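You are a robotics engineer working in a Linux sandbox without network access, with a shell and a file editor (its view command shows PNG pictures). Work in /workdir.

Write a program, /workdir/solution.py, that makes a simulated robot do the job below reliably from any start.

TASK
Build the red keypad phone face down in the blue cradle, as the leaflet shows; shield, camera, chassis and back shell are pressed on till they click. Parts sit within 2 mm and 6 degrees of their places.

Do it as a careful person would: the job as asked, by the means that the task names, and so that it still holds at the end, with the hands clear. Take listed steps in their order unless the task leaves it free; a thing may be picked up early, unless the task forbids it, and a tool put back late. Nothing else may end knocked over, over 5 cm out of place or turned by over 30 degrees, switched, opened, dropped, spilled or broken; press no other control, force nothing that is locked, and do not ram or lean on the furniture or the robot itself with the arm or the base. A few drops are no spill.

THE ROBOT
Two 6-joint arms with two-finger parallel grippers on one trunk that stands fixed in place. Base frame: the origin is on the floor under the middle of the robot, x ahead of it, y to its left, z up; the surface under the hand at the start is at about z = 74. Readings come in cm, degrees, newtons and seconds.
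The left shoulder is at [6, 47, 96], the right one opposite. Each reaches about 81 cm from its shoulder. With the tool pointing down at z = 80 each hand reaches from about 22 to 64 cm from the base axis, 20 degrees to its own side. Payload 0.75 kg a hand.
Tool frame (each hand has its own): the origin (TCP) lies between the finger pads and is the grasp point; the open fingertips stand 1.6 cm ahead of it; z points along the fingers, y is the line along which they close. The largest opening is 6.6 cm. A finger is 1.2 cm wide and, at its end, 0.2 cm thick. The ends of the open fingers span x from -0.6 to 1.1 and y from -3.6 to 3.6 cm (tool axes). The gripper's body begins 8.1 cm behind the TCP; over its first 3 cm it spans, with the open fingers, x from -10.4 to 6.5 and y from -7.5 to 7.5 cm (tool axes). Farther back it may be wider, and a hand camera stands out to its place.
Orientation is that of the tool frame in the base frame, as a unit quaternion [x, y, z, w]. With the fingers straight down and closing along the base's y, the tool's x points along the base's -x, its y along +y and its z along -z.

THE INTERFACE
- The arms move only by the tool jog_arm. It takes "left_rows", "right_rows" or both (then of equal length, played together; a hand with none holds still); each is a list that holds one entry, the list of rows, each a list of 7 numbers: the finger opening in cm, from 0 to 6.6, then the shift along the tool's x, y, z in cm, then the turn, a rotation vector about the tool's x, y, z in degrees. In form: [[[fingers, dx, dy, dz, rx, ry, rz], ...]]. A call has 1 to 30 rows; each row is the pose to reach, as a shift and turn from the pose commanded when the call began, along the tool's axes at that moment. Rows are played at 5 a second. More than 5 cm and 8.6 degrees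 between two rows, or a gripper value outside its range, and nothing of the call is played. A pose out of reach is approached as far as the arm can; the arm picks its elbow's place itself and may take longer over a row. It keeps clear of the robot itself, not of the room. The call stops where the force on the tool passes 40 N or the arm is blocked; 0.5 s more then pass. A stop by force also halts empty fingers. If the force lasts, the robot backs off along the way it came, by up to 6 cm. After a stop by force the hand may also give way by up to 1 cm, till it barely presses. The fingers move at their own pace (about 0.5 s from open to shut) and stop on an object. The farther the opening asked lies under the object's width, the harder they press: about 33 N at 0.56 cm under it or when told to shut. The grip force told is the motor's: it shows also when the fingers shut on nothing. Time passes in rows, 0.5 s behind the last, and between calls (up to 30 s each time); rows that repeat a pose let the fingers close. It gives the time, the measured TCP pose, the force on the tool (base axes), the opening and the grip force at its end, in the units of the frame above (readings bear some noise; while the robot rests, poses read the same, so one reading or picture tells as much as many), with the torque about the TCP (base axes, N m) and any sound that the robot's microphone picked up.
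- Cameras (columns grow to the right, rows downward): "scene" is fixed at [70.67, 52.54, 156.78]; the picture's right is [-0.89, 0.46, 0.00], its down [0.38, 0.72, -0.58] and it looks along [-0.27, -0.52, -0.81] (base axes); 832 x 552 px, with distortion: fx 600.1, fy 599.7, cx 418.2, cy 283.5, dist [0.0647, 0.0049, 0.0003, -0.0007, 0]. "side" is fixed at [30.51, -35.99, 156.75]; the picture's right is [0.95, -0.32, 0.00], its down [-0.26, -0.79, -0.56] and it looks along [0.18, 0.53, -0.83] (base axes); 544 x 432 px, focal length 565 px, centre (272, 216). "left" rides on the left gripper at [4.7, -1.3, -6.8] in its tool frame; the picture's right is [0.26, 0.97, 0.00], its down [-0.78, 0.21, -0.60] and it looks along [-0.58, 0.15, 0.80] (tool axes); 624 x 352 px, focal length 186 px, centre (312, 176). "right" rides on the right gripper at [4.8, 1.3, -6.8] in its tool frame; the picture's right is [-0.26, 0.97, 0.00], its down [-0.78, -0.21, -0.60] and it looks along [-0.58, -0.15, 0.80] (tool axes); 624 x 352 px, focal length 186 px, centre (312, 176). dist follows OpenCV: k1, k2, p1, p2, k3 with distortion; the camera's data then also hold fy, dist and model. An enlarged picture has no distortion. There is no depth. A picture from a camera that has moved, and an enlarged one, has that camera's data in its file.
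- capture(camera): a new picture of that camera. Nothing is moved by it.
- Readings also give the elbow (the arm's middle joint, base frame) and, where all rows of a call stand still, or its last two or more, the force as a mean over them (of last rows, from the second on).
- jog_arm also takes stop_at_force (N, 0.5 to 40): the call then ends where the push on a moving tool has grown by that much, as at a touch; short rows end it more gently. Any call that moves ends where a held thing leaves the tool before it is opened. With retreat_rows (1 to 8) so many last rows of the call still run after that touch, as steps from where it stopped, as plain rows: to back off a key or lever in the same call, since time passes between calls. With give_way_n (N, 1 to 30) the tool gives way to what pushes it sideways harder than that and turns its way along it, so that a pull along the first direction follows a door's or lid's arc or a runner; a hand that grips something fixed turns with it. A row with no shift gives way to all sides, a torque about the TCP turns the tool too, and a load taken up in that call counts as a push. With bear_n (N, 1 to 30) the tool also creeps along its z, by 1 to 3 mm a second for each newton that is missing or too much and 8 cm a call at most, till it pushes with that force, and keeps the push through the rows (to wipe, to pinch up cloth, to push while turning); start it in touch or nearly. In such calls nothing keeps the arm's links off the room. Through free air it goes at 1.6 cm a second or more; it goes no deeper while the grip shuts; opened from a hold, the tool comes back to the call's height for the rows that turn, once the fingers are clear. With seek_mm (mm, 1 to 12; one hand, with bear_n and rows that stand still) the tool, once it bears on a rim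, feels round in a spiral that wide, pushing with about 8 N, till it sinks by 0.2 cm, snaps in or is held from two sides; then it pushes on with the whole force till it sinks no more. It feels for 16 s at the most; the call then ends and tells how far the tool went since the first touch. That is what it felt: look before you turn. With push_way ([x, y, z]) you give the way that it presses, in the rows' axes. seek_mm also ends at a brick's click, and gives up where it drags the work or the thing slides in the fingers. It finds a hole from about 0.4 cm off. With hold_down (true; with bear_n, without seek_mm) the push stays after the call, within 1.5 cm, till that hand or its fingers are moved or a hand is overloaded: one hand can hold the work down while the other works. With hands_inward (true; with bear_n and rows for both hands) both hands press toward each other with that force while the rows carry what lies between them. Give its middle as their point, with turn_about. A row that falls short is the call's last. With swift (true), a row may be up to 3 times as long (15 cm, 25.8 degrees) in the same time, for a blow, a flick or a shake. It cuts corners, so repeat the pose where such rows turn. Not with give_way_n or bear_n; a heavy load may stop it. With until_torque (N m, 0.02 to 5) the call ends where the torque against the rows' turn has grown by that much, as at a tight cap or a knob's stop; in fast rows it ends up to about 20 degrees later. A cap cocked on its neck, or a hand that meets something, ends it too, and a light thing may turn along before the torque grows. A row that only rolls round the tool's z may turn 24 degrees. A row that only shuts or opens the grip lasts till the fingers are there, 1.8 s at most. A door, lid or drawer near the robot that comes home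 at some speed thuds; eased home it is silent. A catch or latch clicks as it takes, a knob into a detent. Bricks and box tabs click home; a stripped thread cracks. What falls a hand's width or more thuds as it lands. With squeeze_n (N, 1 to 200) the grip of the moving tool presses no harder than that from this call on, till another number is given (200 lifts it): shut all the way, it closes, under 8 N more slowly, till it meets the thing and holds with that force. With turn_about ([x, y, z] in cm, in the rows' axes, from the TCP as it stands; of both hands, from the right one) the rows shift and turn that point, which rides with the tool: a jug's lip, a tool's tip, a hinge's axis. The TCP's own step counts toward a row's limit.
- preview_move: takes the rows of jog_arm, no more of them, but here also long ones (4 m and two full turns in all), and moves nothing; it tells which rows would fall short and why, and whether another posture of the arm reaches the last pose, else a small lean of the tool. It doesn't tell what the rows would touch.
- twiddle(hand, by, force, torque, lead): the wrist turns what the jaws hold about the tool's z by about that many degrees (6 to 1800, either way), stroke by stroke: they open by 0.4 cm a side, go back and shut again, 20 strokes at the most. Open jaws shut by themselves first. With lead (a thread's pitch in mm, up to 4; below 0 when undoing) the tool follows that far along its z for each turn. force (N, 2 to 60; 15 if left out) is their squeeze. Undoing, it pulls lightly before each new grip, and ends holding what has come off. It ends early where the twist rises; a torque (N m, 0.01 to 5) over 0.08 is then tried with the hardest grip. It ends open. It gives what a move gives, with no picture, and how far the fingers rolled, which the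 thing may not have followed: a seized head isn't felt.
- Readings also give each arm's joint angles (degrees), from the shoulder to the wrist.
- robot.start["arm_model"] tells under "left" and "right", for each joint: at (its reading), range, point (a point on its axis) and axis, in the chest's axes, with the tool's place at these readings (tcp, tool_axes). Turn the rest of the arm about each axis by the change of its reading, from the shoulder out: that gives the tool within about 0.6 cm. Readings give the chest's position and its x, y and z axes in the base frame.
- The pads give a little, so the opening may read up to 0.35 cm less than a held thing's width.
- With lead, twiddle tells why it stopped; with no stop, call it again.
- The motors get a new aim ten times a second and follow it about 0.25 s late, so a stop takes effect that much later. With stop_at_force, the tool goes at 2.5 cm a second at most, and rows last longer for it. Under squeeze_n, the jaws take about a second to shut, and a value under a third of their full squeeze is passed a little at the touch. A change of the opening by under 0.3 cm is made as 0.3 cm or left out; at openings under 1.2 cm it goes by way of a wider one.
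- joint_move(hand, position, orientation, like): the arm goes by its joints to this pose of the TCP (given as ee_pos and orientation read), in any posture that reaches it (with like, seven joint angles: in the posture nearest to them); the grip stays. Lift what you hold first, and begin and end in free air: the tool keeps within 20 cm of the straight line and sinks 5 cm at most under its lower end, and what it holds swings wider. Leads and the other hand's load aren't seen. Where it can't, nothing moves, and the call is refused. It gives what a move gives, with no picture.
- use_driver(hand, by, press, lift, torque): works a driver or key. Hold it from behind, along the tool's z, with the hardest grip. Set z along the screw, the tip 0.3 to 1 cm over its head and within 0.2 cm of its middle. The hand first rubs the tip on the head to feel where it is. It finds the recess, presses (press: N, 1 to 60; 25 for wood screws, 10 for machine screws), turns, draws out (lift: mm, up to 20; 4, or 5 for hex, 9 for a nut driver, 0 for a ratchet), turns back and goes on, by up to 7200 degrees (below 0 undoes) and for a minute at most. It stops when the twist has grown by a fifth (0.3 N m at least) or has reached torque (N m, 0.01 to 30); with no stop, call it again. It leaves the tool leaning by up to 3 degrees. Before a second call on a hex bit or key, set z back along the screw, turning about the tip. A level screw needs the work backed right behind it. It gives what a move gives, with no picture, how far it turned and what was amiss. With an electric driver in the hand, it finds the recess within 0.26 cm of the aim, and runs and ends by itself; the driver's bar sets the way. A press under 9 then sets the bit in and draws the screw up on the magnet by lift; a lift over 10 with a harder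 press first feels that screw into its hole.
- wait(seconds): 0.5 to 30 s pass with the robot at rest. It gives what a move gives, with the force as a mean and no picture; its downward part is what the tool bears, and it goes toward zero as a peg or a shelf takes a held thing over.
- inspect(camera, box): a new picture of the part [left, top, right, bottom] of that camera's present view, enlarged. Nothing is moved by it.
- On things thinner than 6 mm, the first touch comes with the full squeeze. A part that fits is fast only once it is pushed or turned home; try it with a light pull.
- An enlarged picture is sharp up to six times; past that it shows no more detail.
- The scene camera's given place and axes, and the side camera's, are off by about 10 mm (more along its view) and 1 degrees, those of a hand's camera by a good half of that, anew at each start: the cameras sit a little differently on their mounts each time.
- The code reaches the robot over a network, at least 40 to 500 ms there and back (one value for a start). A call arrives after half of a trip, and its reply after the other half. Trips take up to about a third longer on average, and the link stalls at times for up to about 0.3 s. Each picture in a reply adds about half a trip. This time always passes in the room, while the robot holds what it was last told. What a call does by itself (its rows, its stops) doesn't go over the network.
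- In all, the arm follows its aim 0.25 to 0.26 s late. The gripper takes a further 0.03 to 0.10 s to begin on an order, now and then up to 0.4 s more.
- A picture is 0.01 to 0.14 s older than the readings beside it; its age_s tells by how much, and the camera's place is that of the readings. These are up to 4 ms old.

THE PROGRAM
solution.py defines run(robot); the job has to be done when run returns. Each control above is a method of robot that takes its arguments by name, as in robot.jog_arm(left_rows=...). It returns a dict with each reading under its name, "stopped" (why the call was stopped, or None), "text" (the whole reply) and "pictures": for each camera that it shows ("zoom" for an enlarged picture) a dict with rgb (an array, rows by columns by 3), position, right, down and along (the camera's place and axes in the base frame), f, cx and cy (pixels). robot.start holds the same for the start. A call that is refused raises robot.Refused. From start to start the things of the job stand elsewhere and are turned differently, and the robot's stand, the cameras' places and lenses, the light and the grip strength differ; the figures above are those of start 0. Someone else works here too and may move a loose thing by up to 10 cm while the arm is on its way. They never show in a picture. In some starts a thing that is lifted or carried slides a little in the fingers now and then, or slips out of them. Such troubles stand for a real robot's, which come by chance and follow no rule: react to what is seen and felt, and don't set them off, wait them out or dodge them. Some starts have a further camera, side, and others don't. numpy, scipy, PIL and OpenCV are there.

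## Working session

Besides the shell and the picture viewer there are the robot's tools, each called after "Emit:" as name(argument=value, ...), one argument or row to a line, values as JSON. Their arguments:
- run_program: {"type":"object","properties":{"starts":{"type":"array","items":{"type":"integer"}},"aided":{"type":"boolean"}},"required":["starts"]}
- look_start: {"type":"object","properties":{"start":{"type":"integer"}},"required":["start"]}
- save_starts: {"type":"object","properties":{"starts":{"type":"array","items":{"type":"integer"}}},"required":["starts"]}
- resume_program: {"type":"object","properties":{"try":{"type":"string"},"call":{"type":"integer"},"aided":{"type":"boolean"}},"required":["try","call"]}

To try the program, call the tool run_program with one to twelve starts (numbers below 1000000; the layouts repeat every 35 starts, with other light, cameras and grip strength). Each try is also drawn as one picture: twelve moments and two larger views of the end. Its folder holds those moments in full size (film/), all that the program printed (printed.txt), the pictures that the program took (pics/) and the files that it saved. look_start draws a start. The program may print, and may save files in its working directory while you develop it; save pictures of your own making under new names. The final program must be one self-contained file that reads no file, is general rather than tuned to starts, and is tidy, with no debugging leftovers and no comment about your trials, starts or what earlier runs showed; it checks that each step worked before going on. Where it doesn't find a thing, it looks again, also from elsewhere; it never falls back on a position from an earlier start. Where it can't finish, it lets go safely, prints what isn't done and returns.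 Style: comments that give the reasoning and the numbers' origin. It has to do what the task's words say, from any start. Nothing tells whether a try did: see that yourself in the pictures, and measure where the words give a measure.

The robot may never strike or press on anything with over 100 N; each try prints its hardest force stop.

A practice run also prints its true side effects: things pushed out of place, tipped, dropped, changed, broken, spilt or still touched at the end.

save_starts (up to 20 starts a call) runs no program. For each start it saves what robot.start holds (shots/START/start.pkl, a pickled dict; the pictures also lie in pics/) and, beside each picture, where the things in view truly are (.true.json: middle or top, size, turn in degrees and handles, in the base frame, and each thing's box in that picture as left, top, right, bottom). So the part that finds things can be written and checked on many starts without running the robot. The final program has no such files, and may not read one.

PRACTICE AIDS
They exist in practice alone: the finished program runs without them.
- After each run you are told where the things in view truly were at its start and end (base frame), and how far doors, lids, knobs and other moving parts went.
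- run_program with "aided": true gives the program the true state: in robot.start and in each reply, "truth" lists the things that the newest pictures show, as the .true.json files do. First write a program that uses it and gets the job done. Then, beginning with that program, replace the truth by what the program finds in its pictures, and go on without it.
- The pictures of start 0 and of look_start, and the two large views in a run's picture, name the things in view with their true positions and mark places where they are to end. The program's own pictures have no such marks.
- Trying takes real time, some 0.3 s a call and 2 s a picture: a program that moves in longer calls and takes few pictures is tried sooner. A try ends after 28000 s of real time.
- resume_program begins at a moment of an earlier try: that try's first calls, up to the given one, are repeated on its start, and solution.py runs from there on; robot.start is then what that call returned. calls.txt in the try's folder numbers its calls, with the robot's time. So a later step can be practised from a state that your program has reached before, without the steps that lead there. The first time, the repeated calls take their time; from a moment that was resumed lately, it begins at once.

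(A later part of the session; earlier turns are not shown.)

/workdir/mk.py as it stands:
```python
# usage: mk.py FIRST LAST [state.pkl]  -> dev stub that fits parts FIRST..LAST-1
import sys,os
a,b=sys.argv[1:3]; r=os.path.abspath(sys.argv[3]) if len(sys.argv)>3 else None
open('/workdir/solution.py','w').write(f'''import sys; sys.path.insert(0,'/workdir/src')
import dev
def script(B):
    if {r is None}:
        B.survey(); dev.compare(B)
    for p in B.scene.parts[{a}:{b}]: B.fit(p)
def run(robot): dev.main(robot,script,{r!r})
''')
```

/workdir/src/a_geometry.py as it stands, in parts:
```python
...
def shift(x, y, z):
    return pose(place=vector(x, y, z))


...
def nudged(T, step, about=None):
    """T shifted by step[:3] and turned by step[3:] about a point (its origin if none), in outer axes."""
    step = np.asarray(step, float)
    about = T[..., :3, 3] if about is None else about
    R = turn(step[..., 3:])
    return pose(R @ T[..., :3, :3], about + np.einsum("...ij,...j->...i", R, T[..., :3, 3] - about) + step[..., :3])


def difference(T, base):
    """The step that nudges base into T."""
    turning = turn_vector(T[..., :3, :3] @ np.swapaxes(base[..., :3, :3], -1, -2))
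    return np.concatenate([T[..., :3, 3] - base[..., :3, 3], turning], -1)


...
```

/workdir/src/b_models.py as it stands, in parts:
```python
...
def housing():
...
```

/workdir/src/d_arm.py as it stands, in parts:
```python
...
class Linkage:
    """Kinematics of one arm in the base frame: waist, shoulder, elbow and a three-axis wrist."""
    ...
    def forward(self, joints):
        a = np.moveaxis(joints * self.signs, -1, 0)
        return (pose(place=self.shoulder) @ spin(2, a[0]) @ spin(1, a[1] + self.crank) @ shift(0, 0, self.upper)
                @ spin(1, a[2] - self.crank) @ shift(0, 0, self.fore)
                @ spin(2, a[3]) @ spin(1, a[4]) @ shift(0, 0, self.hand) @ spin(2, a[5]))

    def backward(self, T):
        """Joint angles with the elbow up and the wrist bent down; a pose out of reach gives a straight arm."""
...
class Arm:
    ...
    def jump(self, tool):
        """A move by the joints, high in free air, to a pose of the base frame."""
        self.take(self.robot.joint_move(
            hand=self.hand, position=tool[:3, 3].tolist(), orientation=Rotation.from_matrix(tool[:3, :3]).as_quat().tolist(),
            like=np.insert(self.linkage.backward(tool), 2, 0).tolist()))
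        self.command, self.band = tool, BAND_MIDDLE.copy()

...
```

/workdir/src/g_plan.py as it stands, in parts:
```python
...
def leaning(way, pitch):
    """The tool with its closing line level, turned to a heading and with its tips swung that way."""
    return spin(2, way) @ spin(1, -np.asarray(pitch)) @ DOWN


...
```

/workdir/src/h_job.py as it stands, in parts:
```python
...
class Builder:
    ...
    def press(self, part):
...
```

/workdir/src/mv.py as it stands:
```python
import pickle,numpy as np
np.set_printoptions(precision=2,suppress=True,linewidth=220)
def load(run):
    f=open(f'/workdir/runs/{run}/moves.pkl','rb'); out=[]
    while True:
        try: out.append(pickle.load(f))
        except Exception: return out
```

```bash
cd /workdir; cat > /tmp/t2.py <<'EOF'
import sys; sys.path.insert(0,'/workdir/src')
from mv import *
from plot import *
M=[m for m in load('017_start0')+load('018_start0') if m['call']<660 and abs(m['F'][2])<3.5 and m['why'] in('edge','follow')]
for hand in('left','right'):
  for why in ('edge','follow'):
    for j in range(6):
        out=[]
        for sg in(1,-1):
            D=[m for m in M if m['hand']==hand and m['why']==why and len(m['cmds'])<10 and sg*(m['after']-m['before'])[j]>0.25]
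            lag=np.array([(m['cmds'][-1]-m['after'])[j] for m in D]); q=np.array([m['after'] for m in D])
            if len(D)<4: out.append('-'); continue
            A=np.c_[np.ones(len(D)),q[:,1]-45,[abs((m['after']-m['before'])[j]) for m in D]]
            c=np.linalg.lstsq(A,lag,rcond=None)[0]
            out.append(f'n{len(D):3} mean {lag.mean():5.2f} sd {lag.std():.2f} | fit {c.round(3)} sd {(lag-A@c).std():.2f}')
        print(hand[0],why[:4],j,'   ||   '.join(out))
EOF
python3 /tmp/t2.py
```

```text
l edge 0 -   ||   -
l edge 1 n 40 mean -0.41 sd 0.15 | fit [-0.37 -0.01 -0.11] sd 0.10   ||   -
l edge 2 n 43 mean  0.23 sd 0.17 | fit [ 0.29  0.   -0.08] sd 0.17   ||   n 40 mean -0.59 sd 0.25 | fit [-0.72  0.    0.16] sd 0.24
l edge 3 n 18 mean  0.05 sd 0.30 | fit [ 0.13  0.01 -0.1 ] sd 0.29   ||   n  6 mean -0.05 sd 0.35 | fit [-0.1  -0.01  0.01] sd 0.35
l edge 4 n 27 mean  0.23 sd 0.18 | fit [ 0.3  -0.   -0.11] sd 0.18   ||   n 66 mean -0.17 sd 0.19 | fit [-0.18 -0.    0.02] sd 0.19
l edge 5 n 10 mean  0.01 sd 0.39 | fit [ 0.12  0.01 -0.06] sd 0.38   ||   n 24 mean -0.21 sd 0.25 | fit [-0.33  0.01  0.2 ] sd 0.22
l foll 0 n  9 mean  0.10 sd 0.07 | fit [0.05 0.   0.02] sd 0.04   ||   n  5 mean -0.26 sd 0.07 | fit [-0.27  0.01  0.01] sd 0.05
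l foll 1 n 30 mean -0.41 sd 0.12 | fit [-0.45 -0.01  0.02] sd 0.10   ||   n 35 mean -2.77 sd 0.64 | fit [-2.74 -0.04 -0.06] sd 0.57
l foll 2 n 19 mean  0.03 sd 0.33 | fit [-0.05  0.01  0.03] sd 0.29   ||   n 39 mean -0.52 sd 0.23 | fit [-0.4   0.01 -0.14] sd 0.21
l foll 3 n 12 mean  0.03 sd 0.16 | fit [ 0.05  0.   -0.02] sd 0.16   ||   n 30 mean -0.04 sd 0.25 | fit [ 0.03  0.01 -0.03] sd 0.23
l foll 4 n 33 mean  0.33 sd 0.20 | fit [ 0.24 -0.01  0.03] sd 0.20   ||   n 34 mean -0.10 sd 0.29 | fit [-0.01 -0.   -0.03] sd 0.27
l foll 5 n 35 mean -0.02 sd 0.27 | fit [-0.07 -0.01  0.02] sd 0.26   ||   n 16 mean -0.16 sd 0.17 | fit [-0.18  0.    0.01] sd 0.17
r edge 0 -   ||   -
r edge 1 n  4 mean -0.52 sd 0.16 | fit [-0.63  0.02 -0.14] sd 0.14   ||   -
r edge 2 -   ||   -
r edge 3 -   ||   -
r edge 4 -   ||   -
r edge 5 -   ||   -
r foll 0 -   ||   -
r foll 1 -   ||   -
r foll 2 -   ||   -
r foll 3 -   ||   -
r foll 4 -   ||   -
r foll 5 -   ||   -
```

```bash
cd /workdir; cat > /tmp/t3.py <<'EOF'
import sys; sys.path.insert(0,'/workdir/src')
from mv import *
from h_job import *
L=Linkage(pickle.load(open('/workdir/shots/0/start.pkl','rb')),'left')
M=load('017_start0')+load('018_start0')
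for a,m in zip(M,M[1:]):
    if m['why']=='grip' and m['call']<660 and m['hand']=='left' and abs(m['F'][2])<3 and m['call']==a['call']+1:
        d=difference(L.forward(m['after']),L.forward(m['before']))
        print(m['call'],a['why'][:4],len(m['cmds']),'q3,4',m['after'][3:5].round(0),'lag0',m['cmd0']-m['before'],'mv',m['after']-m['before'],'tip',d[:3])
EOF
python3 /tmp/t3.py
```

```text
156 edge 1 q3,4 [ 8. 43.] lag0 [ 0.21 -0.2  -0.72 -0.29  0.25  0.3 ] mv [ 0.04  0.12 -0.33 -0.03  0.2   0.08] tip [ 0.09 -0.09  0.03]
181 foll 2 q3,4 [ 8. 59.] lag0 [-0.06 -2.83 -0.61  0.07  0.2  -0.19] mv [ 0.03 -0.05 -0.25 -0.21  0.27  0.17] tip [ 0.07 -0.02  0.15]
218 foll 2 q3,4 [12. 75.] lag0 [-0.1  -3.09 -0.79  0.19  0.36 -0.2 ] mv [ 0.    0.04 -0.24  0.05  0.29  0.04] tip [-0.01 -0.02  0.08]
265 edge 1 q3,4 [19. 76.] lag0 [-0.23 -0.42 -0.79  0.05  0.46  0.13] mv [-0.06  0.48 -0.86  0.05  0.62  0.09] tip [ 0.07 -0.04 -0.03]
287 foll 2 q3,4 [20. 66.] lag0 [-0.09 -2.76 -0.48  0.05  0.44 -0.03] mv [ 0.   -0.03 -0.06 -0.01  0.08  0.03] tip [ 0.01 -0.01  0.05]
299 edge 1 q3,4 [18. 65.] lag0 [-0.03 -0.48  0.36  0.34 -0.27 -0.61] mv [-0.02  0.06  0.23  0.4  -0.31 -0.64] tip [-0.08 -0.05 -0.13]
321 foll 2 q3,4 [17. 71.] lag0 [-0.1  -2.92 -0.38  0.09  0.37 -0.18] mv [ 0.02 -0.27  0.17 -0.04 -0.16  0.03] tip [ 0.02 -0.02  0.15]
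334 edge 1 q3,4 [-39.  33.] lag0 [ 0.   -0.32 -0.46 -0.12  0.1  -0.2 ] mv [-0.04  0.24 -0.31  0.12 -0.04 -0.51] tip [ 0.09 -0.1  -0.07]
335 grip 2 q3,4 [-39.  33.] lag0 [ 0.04 -0.56 -0.15 -0.25  0.14  0.3 ] mv [ 0.04  0.03 -0.09  0.03  0.34  0.17] tip [-0.01  0.05  0.01]
378 edge 1 q3,4 [53. 36.] lag0 [ 0.05 -0.51 -0.6  -0.39  0.3   0.54] mv [ 0.08 -0.   -0.33 -0.78  0.12  1.11] tip [ 0.07 -0.04  0.07]
392 edge 2 q3,4 [-74.  35.] lag0 [-0.03 -0.99 -0.55  0.87  0.15 -1.03] mv [ 0.05  0.04 -0.16  0.64  0.26 -0.42] tip [-0.03  0.02  0.  ]
394 foll 2 q3,4 [-69.  35.] lag0 [-0.07 -2.53  0.06 -0.08  0.18  0.01] mv [ 0.06 -0.05 -0.04 -0.04  0.15  0.17] tip [ 0.02 -0.02  0.07]
406 edge 1 q3,4 [ 6. 72.] lag0 [ 0.02 -0.5   0.3  -0.04 -0.32 -0.14] mv [ 0.02  0.03  0.27  0.01 -0.3  -0.02] tip [-0.07  0.02 -0.15]
429 foll 2 q3,4 [20. 80.] lag0 [-0.08 -3.12 -0.15  0.1   0.3  -0.26] mv [ 0.   -0.02 -0.07 -0.    0.08  0.03] tip [ 0.01 -0.01  0.05]
443 edge 1 q3,4 [19. 71.] lag0 [-0.29 -1.18  0.09  0.11 -0.09 -0.2 ] mv [-0.02  0.05 -0.11  0.16  0.13 -0.17] tip [-0.01 -0.04  0.03]
463 foll 2 q3,4 [18. 77.] lag0 [-0.13 -2.98 -0.22  0.18  0.32 -0.41] mv [-0.03 -0.14  0.13  0.27  0.13 -0.46] tip [-0.09 -0.01  0.1 ]
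476 edge 1 q3,4 [12. 56.] lag0 [ 0.12 -0.44 -0.71 -0.21  0.71  0.39] mv [ 0.15  0.1  -0.34 -0.42  0.72  0.58] tip [-0.09  0.03  0.04]
490 edge 2 q3,4 [11. 63.] lag0 [-0.02 -0.4   0.05  0.06 -0.17 -0.04] mv [ 0.    0.03  0.    0.   -0.03 -0.01] tip [ 0.   -0.   -0.03]
492 foll 2 q3,4 [11. 65.] lag0 [-0.18 -2.78 -0.55  0.05  0.4  -0.31] mv [ 0.   -0.03 -0.06 -0.01  0.08  0.02] tip [ 0.01 -0.01  0.05]
507 edge 1 q3,4 [14. 69.] lag0 [-0.16 -0.6   0.04  0.06 -0.09 -0.27] mv [-0.01 -0.02  0.11  0.01 -0.08 -0.03] tip [-0.02  0.02 -0.03]
523 foll 2 q3,4 [10. 60.] lag0 [-0.07 -2.56 -0.47 -0.09  0.74 -0.  ] mv [-0.03 -0.01 -0.05  0.15  0.16  0.01] tip [-0.02 -0.02  0.04]
537 edge 1 q3,4 [11. 59.] lag0 [-0.19 -0.6   0.04  0.25  0.26 -0.37] mv [-0.02 -0.01  0.15  0.02 -0.02 -0.04] tip [-0.08  0.04 -0.04]
557 foll 2 q3,4 [20. 78.] lag0 [-0.11 -3.21 -0.08 -0.12  0.17 -0.03] mv [-0.01 -0.17  0.01  0.01  0.01 -0.1 ] tip [ 0.03 -0.02  0.14]
571 edge 1 q3,4 [-2. 67.] lag0 [-0.27 -0.6  -0.57  0.15  0.19 -0.3 ] mv [-0.1   0.18 -0.47  0.12  0.36 -0.27] tip [0.08 0.02 0.05]
596 foll 2 q3,4 [-5. 45.] lag0 [-0.09 -2.66 -0.69  0.32  0.71 -0.53] mv [ 0.03 -0.08 -0.04  0.27  0.26 -0.28] tip [-0.09 -0.03  0.07]
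611 edge 1 q3,4 [ 4. 70.] lag0 [ 0.18 -0.77 -0.3  -0.2   0.06  0.29] mv [ 0.24  0.02 -0.04 -0.21 -0.14  0.42] tip [-0.11 -0.15  0.  ]
612 grip 2 q3,4 [ 4. 70.] lag0 [-0.06 -0.79 -0.26  0.01  0.19 -0.13] mv [-0.    0.04 -0.09 -0.    0.04  0.  ] tip [ 0.01 -0.01 -0.  ]
624 edge 1 q3,4 [16. 60.] lag0 [ 0.11 -0.44 -0.85 -0.17  0.39  0.12] mv [ 0.18  0.14 -0.43 -0.33  0.26  0.15] tip [-0.03 -0.12  0.05]
648 foll 2 q3,4 [18. 53.] lag0 [-0.18 -2.98 -0.31  0.48  0.14 -0.69] mv [-0.06 -0.06 -0.08  0.64  0.14 -0.97] tip [-0.03 -0.13  0.14]
```

```bash
cd /workdir
cat > solution.py <<'EOF'
import sys; sys.path.insert(0,'/workdir/src')
import dev
from dev import *
def run(robot):
    a=Arm(robot,'left'); L=[]
    a.jump(shift(46,12,84)@leaning(-20,12))
    def go(tag,steps):
        q=a.joints; a.jog(nudged(a.command,np.array(steps,float)))
        r=a.reply; L.append(dict(tag=tag,q=a.joints,cmd=a.linkage.backward(a.command),t=r['t'],F=r['left_ft_force'],M=r['left_torque'],mF=r.get('left_mean force'),p=np.array(r['left_ee_pos'])))
    w=np.array([.5,.6,.62,0,0,0]); Z=np.zeros(6)
    go('take',[w*.7,w*1.5,w*2.2])
    for i in range(6): go('hold1',[Z])
    go('take',[w*.3,w*.6])
    for i in range(4): go('hold4',[Z]*4)
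    go('take',[w*.3,w*.6])
    for i in range(14): go('s.03x1',[w*.03])
    for i in range(14): go('s.03x3',[w*.01,w*.02,w*.03])
    for i in range(10): go('s.1x1',[w*.1])
    for i in range(10): go('s.1x3',[w*.1]*3)
    for i in range(10): go('s.3x2',[w*.15,w*.3])
    for i in range(14): go('rot',[[0,0,0,.06,.08,0]])
    pickle.dump(L,open('exp.pkl','wb'))
EOF
```

```text
(no output)
```

Emit:
run_program(
  starts=[0],
)

```text
start 0: the program ran to its end; ended at 92 s after 86 calls; force stops 0; side effects: none; picture: runs/019_start0/film.png
truly, at the start (base frame, cm): front housing middle [53.0, 22.0, 75.6], turned -90.0 degrees; display module middle [40.3, 38.5, 75.3], turned -90.0 degrees; rubber keypad middle [40.5, 22.0, 75.4], turned -90.0 degrees; earpiece capsule middle [44.2, 27.2, 74.6], turned -84.0 degrees; blue microphone middle [39.7, -5.8, 74.6], turned -101.0 degrees; green main board middle [53.0, 2.0, 75.3], turned -90.0 degrees; brass buzzer motor middle [44.9, 3.8, 74.6], turned -85.0 degrees; round loudspeaker middle [49.7, 37.2, 74.7], turned -84.0 degrees; white torch lamp middle [39.9, 31.5, 74.7], turned -92.0 degrees; yellow battery middle [40.3, -12.4, 75.4], turned -86.0 degrees; processor shield middle [40.5, -1.3, 75.3], turned -90.0 degrees; camera module middle [54.1, -15.0, 74.9], turned -112.0 degrees; grey chassis middle [53.0, 31.0, 75.7], turned -90.0 degrees; red back shell middle [53.0, -7.0, 75.5], turned -90.0 degrees; stage clip middle [40.3, -26.0, 75.8], turned -90.0 degrees; microscope column middle [57.0, -24.8, 83.3], turned -90.0 degrees
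truly, at the end (base frame, cm): front housing middle [53.0, 22.0, 75.6], turned -90.0 degrees; display module middle [40.3, 38.5, 75.3], turned -90.0 degrees; rubber keypad middle [40.5, 22.0, 75.4], turned -90.0 degrees; earpiece capsule middle [44.2, 27.2, 74.6], turned -84.0 degrees; blue microphone middle [39.7, -5.8, 74.6], turned -101.0 degrees; green main board middle [53.0, 2.0, 75.3], turned -90.0 degrees; brass buzzer motor middle [44.9, 3.8, 74.6], turned -85.0 degrees; round loudspeaker middle [49.7, 37.2, 74.7], turned -84.0 degrees; white torch lamp middle [39.9, 31.5, 74.7], turned -92.0 degrees; yellow battery middle [40.3, -12.4, 75.4], turned -86.0 degrees; processor shield middle [40.5, -1.3, 75.3], turned -90.0 degrees; camera module middle [54.1, -15.0, 74.9], turned -112.0 degrees; grey chassis middle [53.0, 31.0, 75.7], turned -90.0 degrees; red back shell middle [53.0, -7.0, 75.5], turned -90.0 degrees; keypad phone leaflet middle [77.8, 3.0, 87.3], turned -91.0 degrees; stage clip middle [40.3, -26.0, 75.8], turned -90.0 degrees
```

```bash
cd /workdir; python3 - <<'EOF'
import pickle,numpy as np
np.set_printoptions(precision=2,suppress=True,linewidth=220,formatter={'float':lambda x:f'{x:5.2f}'})
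L=pickle.load(open('runs/019_start0/exp.pkl','rb'))
for a,m in zip(L,L[1:]): print(f"{m['tag']:7} dt{m['t']-a['t']:.1f} dp",m['p']-a['p'],'lag',m['cmd']-m['q'])
EOF
```

```text
hold1   dt0.9 dp [ 0.08  0.07  0.01] lag [-0.13 -1.56 -0.83  0.12  0.20 -0.29]
hold1   dt0.9 dp [ 0.02 -0.01  0.03] lag [-0.13 -1.57 -0.74  0.13  0.12 -0.40]
hold1   dt0.8 dp [ 0.02  0.00  0.02] lag [-0.11 -1.58 -0.68  0.12  0.07 -0.38]
hold1   dt0.9 dp [ 0.02 -0.02  0.06] lag [-0.14 -1.52 -0.68  0.20  0.10 -0.44]
hold1   dt0.9 dp [ 0.01  0.00  0.02] lag [-0.13 -1.52 -0.64  0.20  0.06 -0.43]
hold1   dt0.9 dp [ 0.02 -0.01  0.02] lag [-0.08 -1.50 -0.63  0.06  0.10 -0.19]
take    dt1.1 dp [ 0.14  0.33 -0.01] lag [-0.24 -1.87 -0.72  0.14  0.14 -0.41]
hold4   dt1.5 dp [ 0.02  0.00  0.04] lag [-0.21 -1.77 -0.84  0.10  0.31 -0.36]
hold4   dt1.5 dp [ 0.02  0.00  0.02] lag [-0.19 -1.78 -0.78  0.09  0.26 -0.34]
hold4   dt1.5 dp [ 0.02  0.00  0.04] lag [-0.20 -1.72 -0.82  0.17  0.34 -0.39]
hold4   dt1.4 dp [ 0.06 -0.02  0.07] lag [-0.17 -1.76 -0.59  0.15  0.16 -0.34]
take    dt1.1 dp [ 0.18  0.42  0.00] lag [-0.18 -2.02 -0.85  0.10  0.33 -0.35]
s.03x1  dt0.9 dp [ 0.02  0.00  0.04] lag [-0.20 -2.03 -0.79  0.10  0.28 -0.36]
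s.03x1  dt0.9 dp [-0.01  0.02  0.02] lag [-0.21 -1.99 -0.86  0.11  0.30 -0.38]
s.03x1  dt0.9 dp [ 0.03 -0.01  0.04] lag [-0.23 -2.02 -0.76  0.11  0.23 -0.39]
s.03x1  dt0.9 dp [ 0.02 -0.01  0.04] lag [-0.27 -1.99 -0.79  0.19  0.32 -0.48]
s.03x1  dt0.8 dp [ 0.02  0.00  0.03] lag [-0.28 -2.00 -0.74  0.19  0.28 -0.49]
s.03x1  dt1.0 dp [ 0.00  0.00  0.06] lag [-0.31 -1.96 -0.72  0.19  0.23 -0.51]
s.03x1  dt0.8 dp [ 0.07  0.05  0.03] lag [-0.24 -1.99 -0.65  0.18  0.18 -0.43]
s.03x1  dt0.9 dp [ 0.01  0.00  0.03] lag [-0.26 -1.99 -0.62  0.18  0.16 -0.45]
s.03x1  dt0.9 dp [ 0.01  0.00  0.02] lag [-0.30 -1.95 -0.71  0.27  0.30 -0.54]
s.03x1  dt0.9 dp [ 0.01  0.00  0.03] lag [-0.30 -2.01 -0.57  0.19  0.11 -0.49]
s.03x1  dt0.8 dp [ 0.00  0.00  0.03] lag [-0.33 -2.00 -0.56  0.20  0.10 -0.52]
s.03x1  dt0.9 dp [ 0.08  0.07  0.00] lag [-0.23 -2.04 -0.52  0.18  0.11 -0.42]
s.03x1  dt0.9 dp [ 0.01  0.01  0.03] lag [-0.20 -2.00 -0.58  0.06  0.18 -0.33]
s.03x1  dt1.0 dp [ 0.02  0.00  0.02] lag [-0.22 -2.02 -0.53  0.06  0.16 -0.34]
s.03x3  dt1.3 dp [-0.04  0.04  0.05] lag [-0.28 -1.93 -0.64  0.19  0.11 -0.47]
s.03x3  dt1.3 dp [ 0.02  0.00  0.03] lag [-0.29 -1.94 -0.58  0.19  0.07 -0.48]
s.03x3  dt1.3 dp [-0.01  0.01  0.05] lag [-0.28 -1.85 -0.68  0.09  0.13 -0.53]
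s.03x3  dt1.2 dp [ 0.02  0.00  0.03] lag [-0.29 -1.87 -0.62  0.09  0.09 -0.54]
s.03x3  dt1.3 dp [ 0.05  0.00  0.01] lag [-0.28 -1.94 -0.51  0.07  0.06 -0.40]
s.03x3  dt1.3 dp [ 0.06  0.08  0.04] lag [-0.19 -1.92 -0.51  0.06  0.04 -0.30]
s.03x3  dt1.3 dp [ 0.02 -0.01  0.04] lag [-0.23 -1.88 -0.55  0.14  0.13 -0.39]
s.03x3  dt1.3 dp [ 0.02  0.01  0.02] lag [-0.24 -1.89 -0.52  0.14  0.12 -0.39]
s.03x3  dt1.3 dp [ 0.01  0.00  0.03] lag [-0.26 -1.89 -0.49  0.15  0.09 -0.41]
s.03x3  dt1.3 dp [ 0.01 -0.01  0.07] lag [-0.29 -1.88 -0.42  0.16 -0.01 -0.56]
s.03x3  dt1.3 dp [-0.01  0.03  0.03] lag [-0.29 -1.81 -0.51  0.15  0.02 -0.45]
s.03x3  dt1.3 dp [ 0.02  0.00  0.00] lag [-0.31 -1.86 -0.47  0.15  0.03 -0.46]
s.03x3  dt1.2 dp [ 0.05  0.08  0.03] lag [-0.23 -1.82 -0.51  0.14  0.04 -0.37]
s.03x3  dt1.3 dp [ 0.01  0.00  0.03] lag [-0.25 -1.82 -0.48  0.14  0.01 -0.39]
s.1x1   dt0.9 dp [ 0.03  0.05  0.01] lag [-0.27 -1.85 -0.55  0.16  0.10 -0.43]
s.1x1   dt0.9 dp [ 0.02  0.02  0.02] lag [-0.33 -1.88 -0.57  0.18  0.15 -0.50]
s.1x1   dt0.9 dp [ 0.04  0.12  0.02] lag [-0.26 -1.88 -0.64  0.10  0.13 -0.40]
s.1x1   dt0.9 dp [ 0.05  0.09  0.01] lag [-0.27 -1.92 -0.68  0.23  0.15 -0.48]
s.1x1   dt0.9 dp [ 0.04  0.13  0.04] lag [-0.20 -1.90 -0.75  0.15  0.11 -0.36]
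s.1x1   dt0.9 dp [ 0.02  0.00  0.03] lag [-0.27 -1.95 -0.73  0.17  0.13 -0.45]
s.1x1   dt0.9 dp [ 0.08  0.03  0.04] lag [-0.30 -1.98 -0.73  0.25  0.26 -0.52]
s.1x1   dt0.9 dp [-0.04  0.04  0.02] lag [-0.34 -2.02 -0.72  0.12  0.09 -0.49]
s.1x1   dt0.9 dp [ 0.07  0.08  0.03] lag [-0.31 -2.04 -0.74  0.13  0.13 -0.46]
s.1x1   dt0.8 dp [-0.02  0.03  0.02] lag [-0.36 -2.06 -0.78  0.07  0.09 -0.49]
s.1x3   dt1.3 dp [ 0.06  0.08  0.06] lag [-0.34 -2.05 -0.81  0.08  0.10 -0.47]
s.1x3   dt1.3 dp [ 0.09  0.09  0.03] lag [-0.28 -2.09 -0.79  0.07  0.14 -0.41]
s.1x3   dt1.3 dp [ 0.03  0.06  0.09] lag [-0.30 -2.04 -0.84  0.08  0.13 -0.43]
s.1x3   dt1.3 dp [ 0.09  0.06  0.06] lag [-0.27 -2.09 -0.75  0.08  0.09 -0.40]
s.1x3   dt1.3 dp [ 0.01  0.00  0.05] lag [-0.35 -2.10 -0.75  0.10  0.10 -0.49]
s.1x3   dt1.3 dp [ 0.05  0.08  0.07] lag [-0.39 -2.20 -0.54  0.27 -0.24 -0.62]
s.1x3   dt1.3 dp [ 0.04  0.00  0.08] lag [-0.42 -2.20 -0.50  0.16 -0.22 -0.58]
s.1x3   dt1.3 dp [ 0.05  0.10  0.07] lag [-0.42 -2.17 -0.53  0.28 -0.28 -0.64]
s.1x3   dt1.2 dp [ 0.09  0.07  0.05] lag [-0.34 -2.19 -0.52  0.16 -0.20 -0.51]
s.1x3   dt1.3 dp [ 0.05  0.11  0.04] lag [-0.30 -2.14 -0.65  0.16 -0.12 -0.47]
s.3x2   dt1.1 dp [ 0.06  0.14  0.04] lag [-0.42 -2.25 -0.75  0.26 -0.08 -0.64]
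s.3x2   dt1.1 dp [ 0.24  0.17  0.16] lag [-0.33 -2.36 -0.60  0.14 -0.05 -0.49]
s.3x2   dt1.1 dp [ 0.14  0.22  0.15] lag [-0.32 -2.40 -0.59  0.21 -0.18 -0.51]
s.3x2   dt1.1 dp [ 0.10  0.13  0.06] lag [-0.38 -2.52 -0.62  0.18 -0.14 -0.56]
s.3x2   dt1.1 dp [ 0.18  0.16  0.17] lag [-0.34 -2.55 -0.60  0.07 -0.07 -0.48]
s.3x2   dt1.1 dp [ 0.08  0.18  0.06] lag [-0.41 -2.61 -0.73  0.16 -0.03 -0.59]
s.3x2   dt1.1 dp [ 0.17  0.18  0.25] lag [-0.36 -2.53 -0.73  0.05 -0.05 -0.49]
s.3x2   dt1.1 dp [ 0.19  0.21  0.17] lag [-0.31 -2.55 -0.73  0.07 -0.04 -0.56]
s.3x2   dt1.1 dp [ 0.20  0.13  0.23] lag [-0.34 -2.57 -0.63  0.14 -0.03 -0.50]
s.3x2   dt1.1 dp [ 0.09  0.17  0.16] lag [-0.37 -2.54 -0.70  0.11 -0.08 -0.52]
rot     dt0.8 dp [ 0.03  0.00  0.05] lag [-0.35 -2.49 -0.71  0.10 -0.03 -0.49]
rot     dt0.9 dp [ 0.02 -0.04  0.18] lag [-0.33 -2.34 -0.62 -0.03 -0.11 -0.42]
rot     dt0.9 dp [ 0.06  0.00  0.07] lag [-0.29 -2.32 -0.52 -0.05 -0.12 -0.25]
rot     dt0.9 dp [ 0.01  0.00  0.04] lag [-0.28 -2.24 -0.58 -0.06 -0.04 -0.24]
rot     dt0.9 dp [ 0.00  0.00  0.03] lag [-0.28 -2.16 -0.69 -0.06  0.08 -0.25]
rot     dt0.9 dp [ 0.06  0.02  0.27] lag [-0.22 -1.98 -0.47 -0.08 -0.21 -0.17]
rot     dt0.8 dp [ 0.02 -0.01  0.04] lag [-0.23 -1.86 -0.61 -0.02  0.02 -0.21]
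rot     dt0.9 dp [ 0.01 -0.03  0.05] lag [-0.25 -1.81 -0.61 -0.02  0.06 -0.24]
rot     dt0.9 dp [ 0.02 -0.01  0.03] lag [-0.25 -1.77 -0.63 -0.02  0.15 -0.23]
rot     dt1.0 dp [-0.07  0.07  0.13] lag [-0.25 -1.69 -0.49  0.04 -0.39 -0.36]
rot     dt0.9 dp [ 0.09 -0.03  0.16] lag [-0.24 -1.63 -0.29  0.09 -0.45 -0.48]
rot     dt1.0 dp [ 0.02 -0.01  0.04] lag [-0.21 -1.48 -0.50  0.02 -0.13 -0.32]
rot     dt0.9 dp [ 0.00 -0.03  0.00] lag [-0.24 -1.45 -0.56  0.03 -0.00 -0.36]
rot     dt0.9 dp [ 0.02 -0.01  0.02] lag [-0.25 -1.35 -0.73  0.08  0.26 -0.41]
```

```bash
cd /workdir && wc -l src/*.py mk.py && ls runs
```

```text
   206 src/a_geometry.py
   185 src/b_models.py
   100 src/ba.py
    49 src/boot.py
   172 src/c_vision.py
   260 src/d_arm.py
   116 src/dev.py
   138 src/e_space.py
   308 src/f_scene.py
    37 src/fb.py
   213 src/g_plan.py
   283 src/h_job.py
    73 src/kin.py
     7 src/mv.py
    25 src/plot.py
     7 src/sheet.py
    11 src/show.py
    11 mk.py
  2201 total
003_start0
004_start3
005_start0
006_start0
006_start2
006_start4
007_start0
008_start0
008_start2
008_start4
009_start0
009_start1
010_start0
011_start0
012_start0
013_start0
013_start1
013_start2
014_start0
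015_start0
015_start8
016_start0
017_start0
018_start0
019_start0
```

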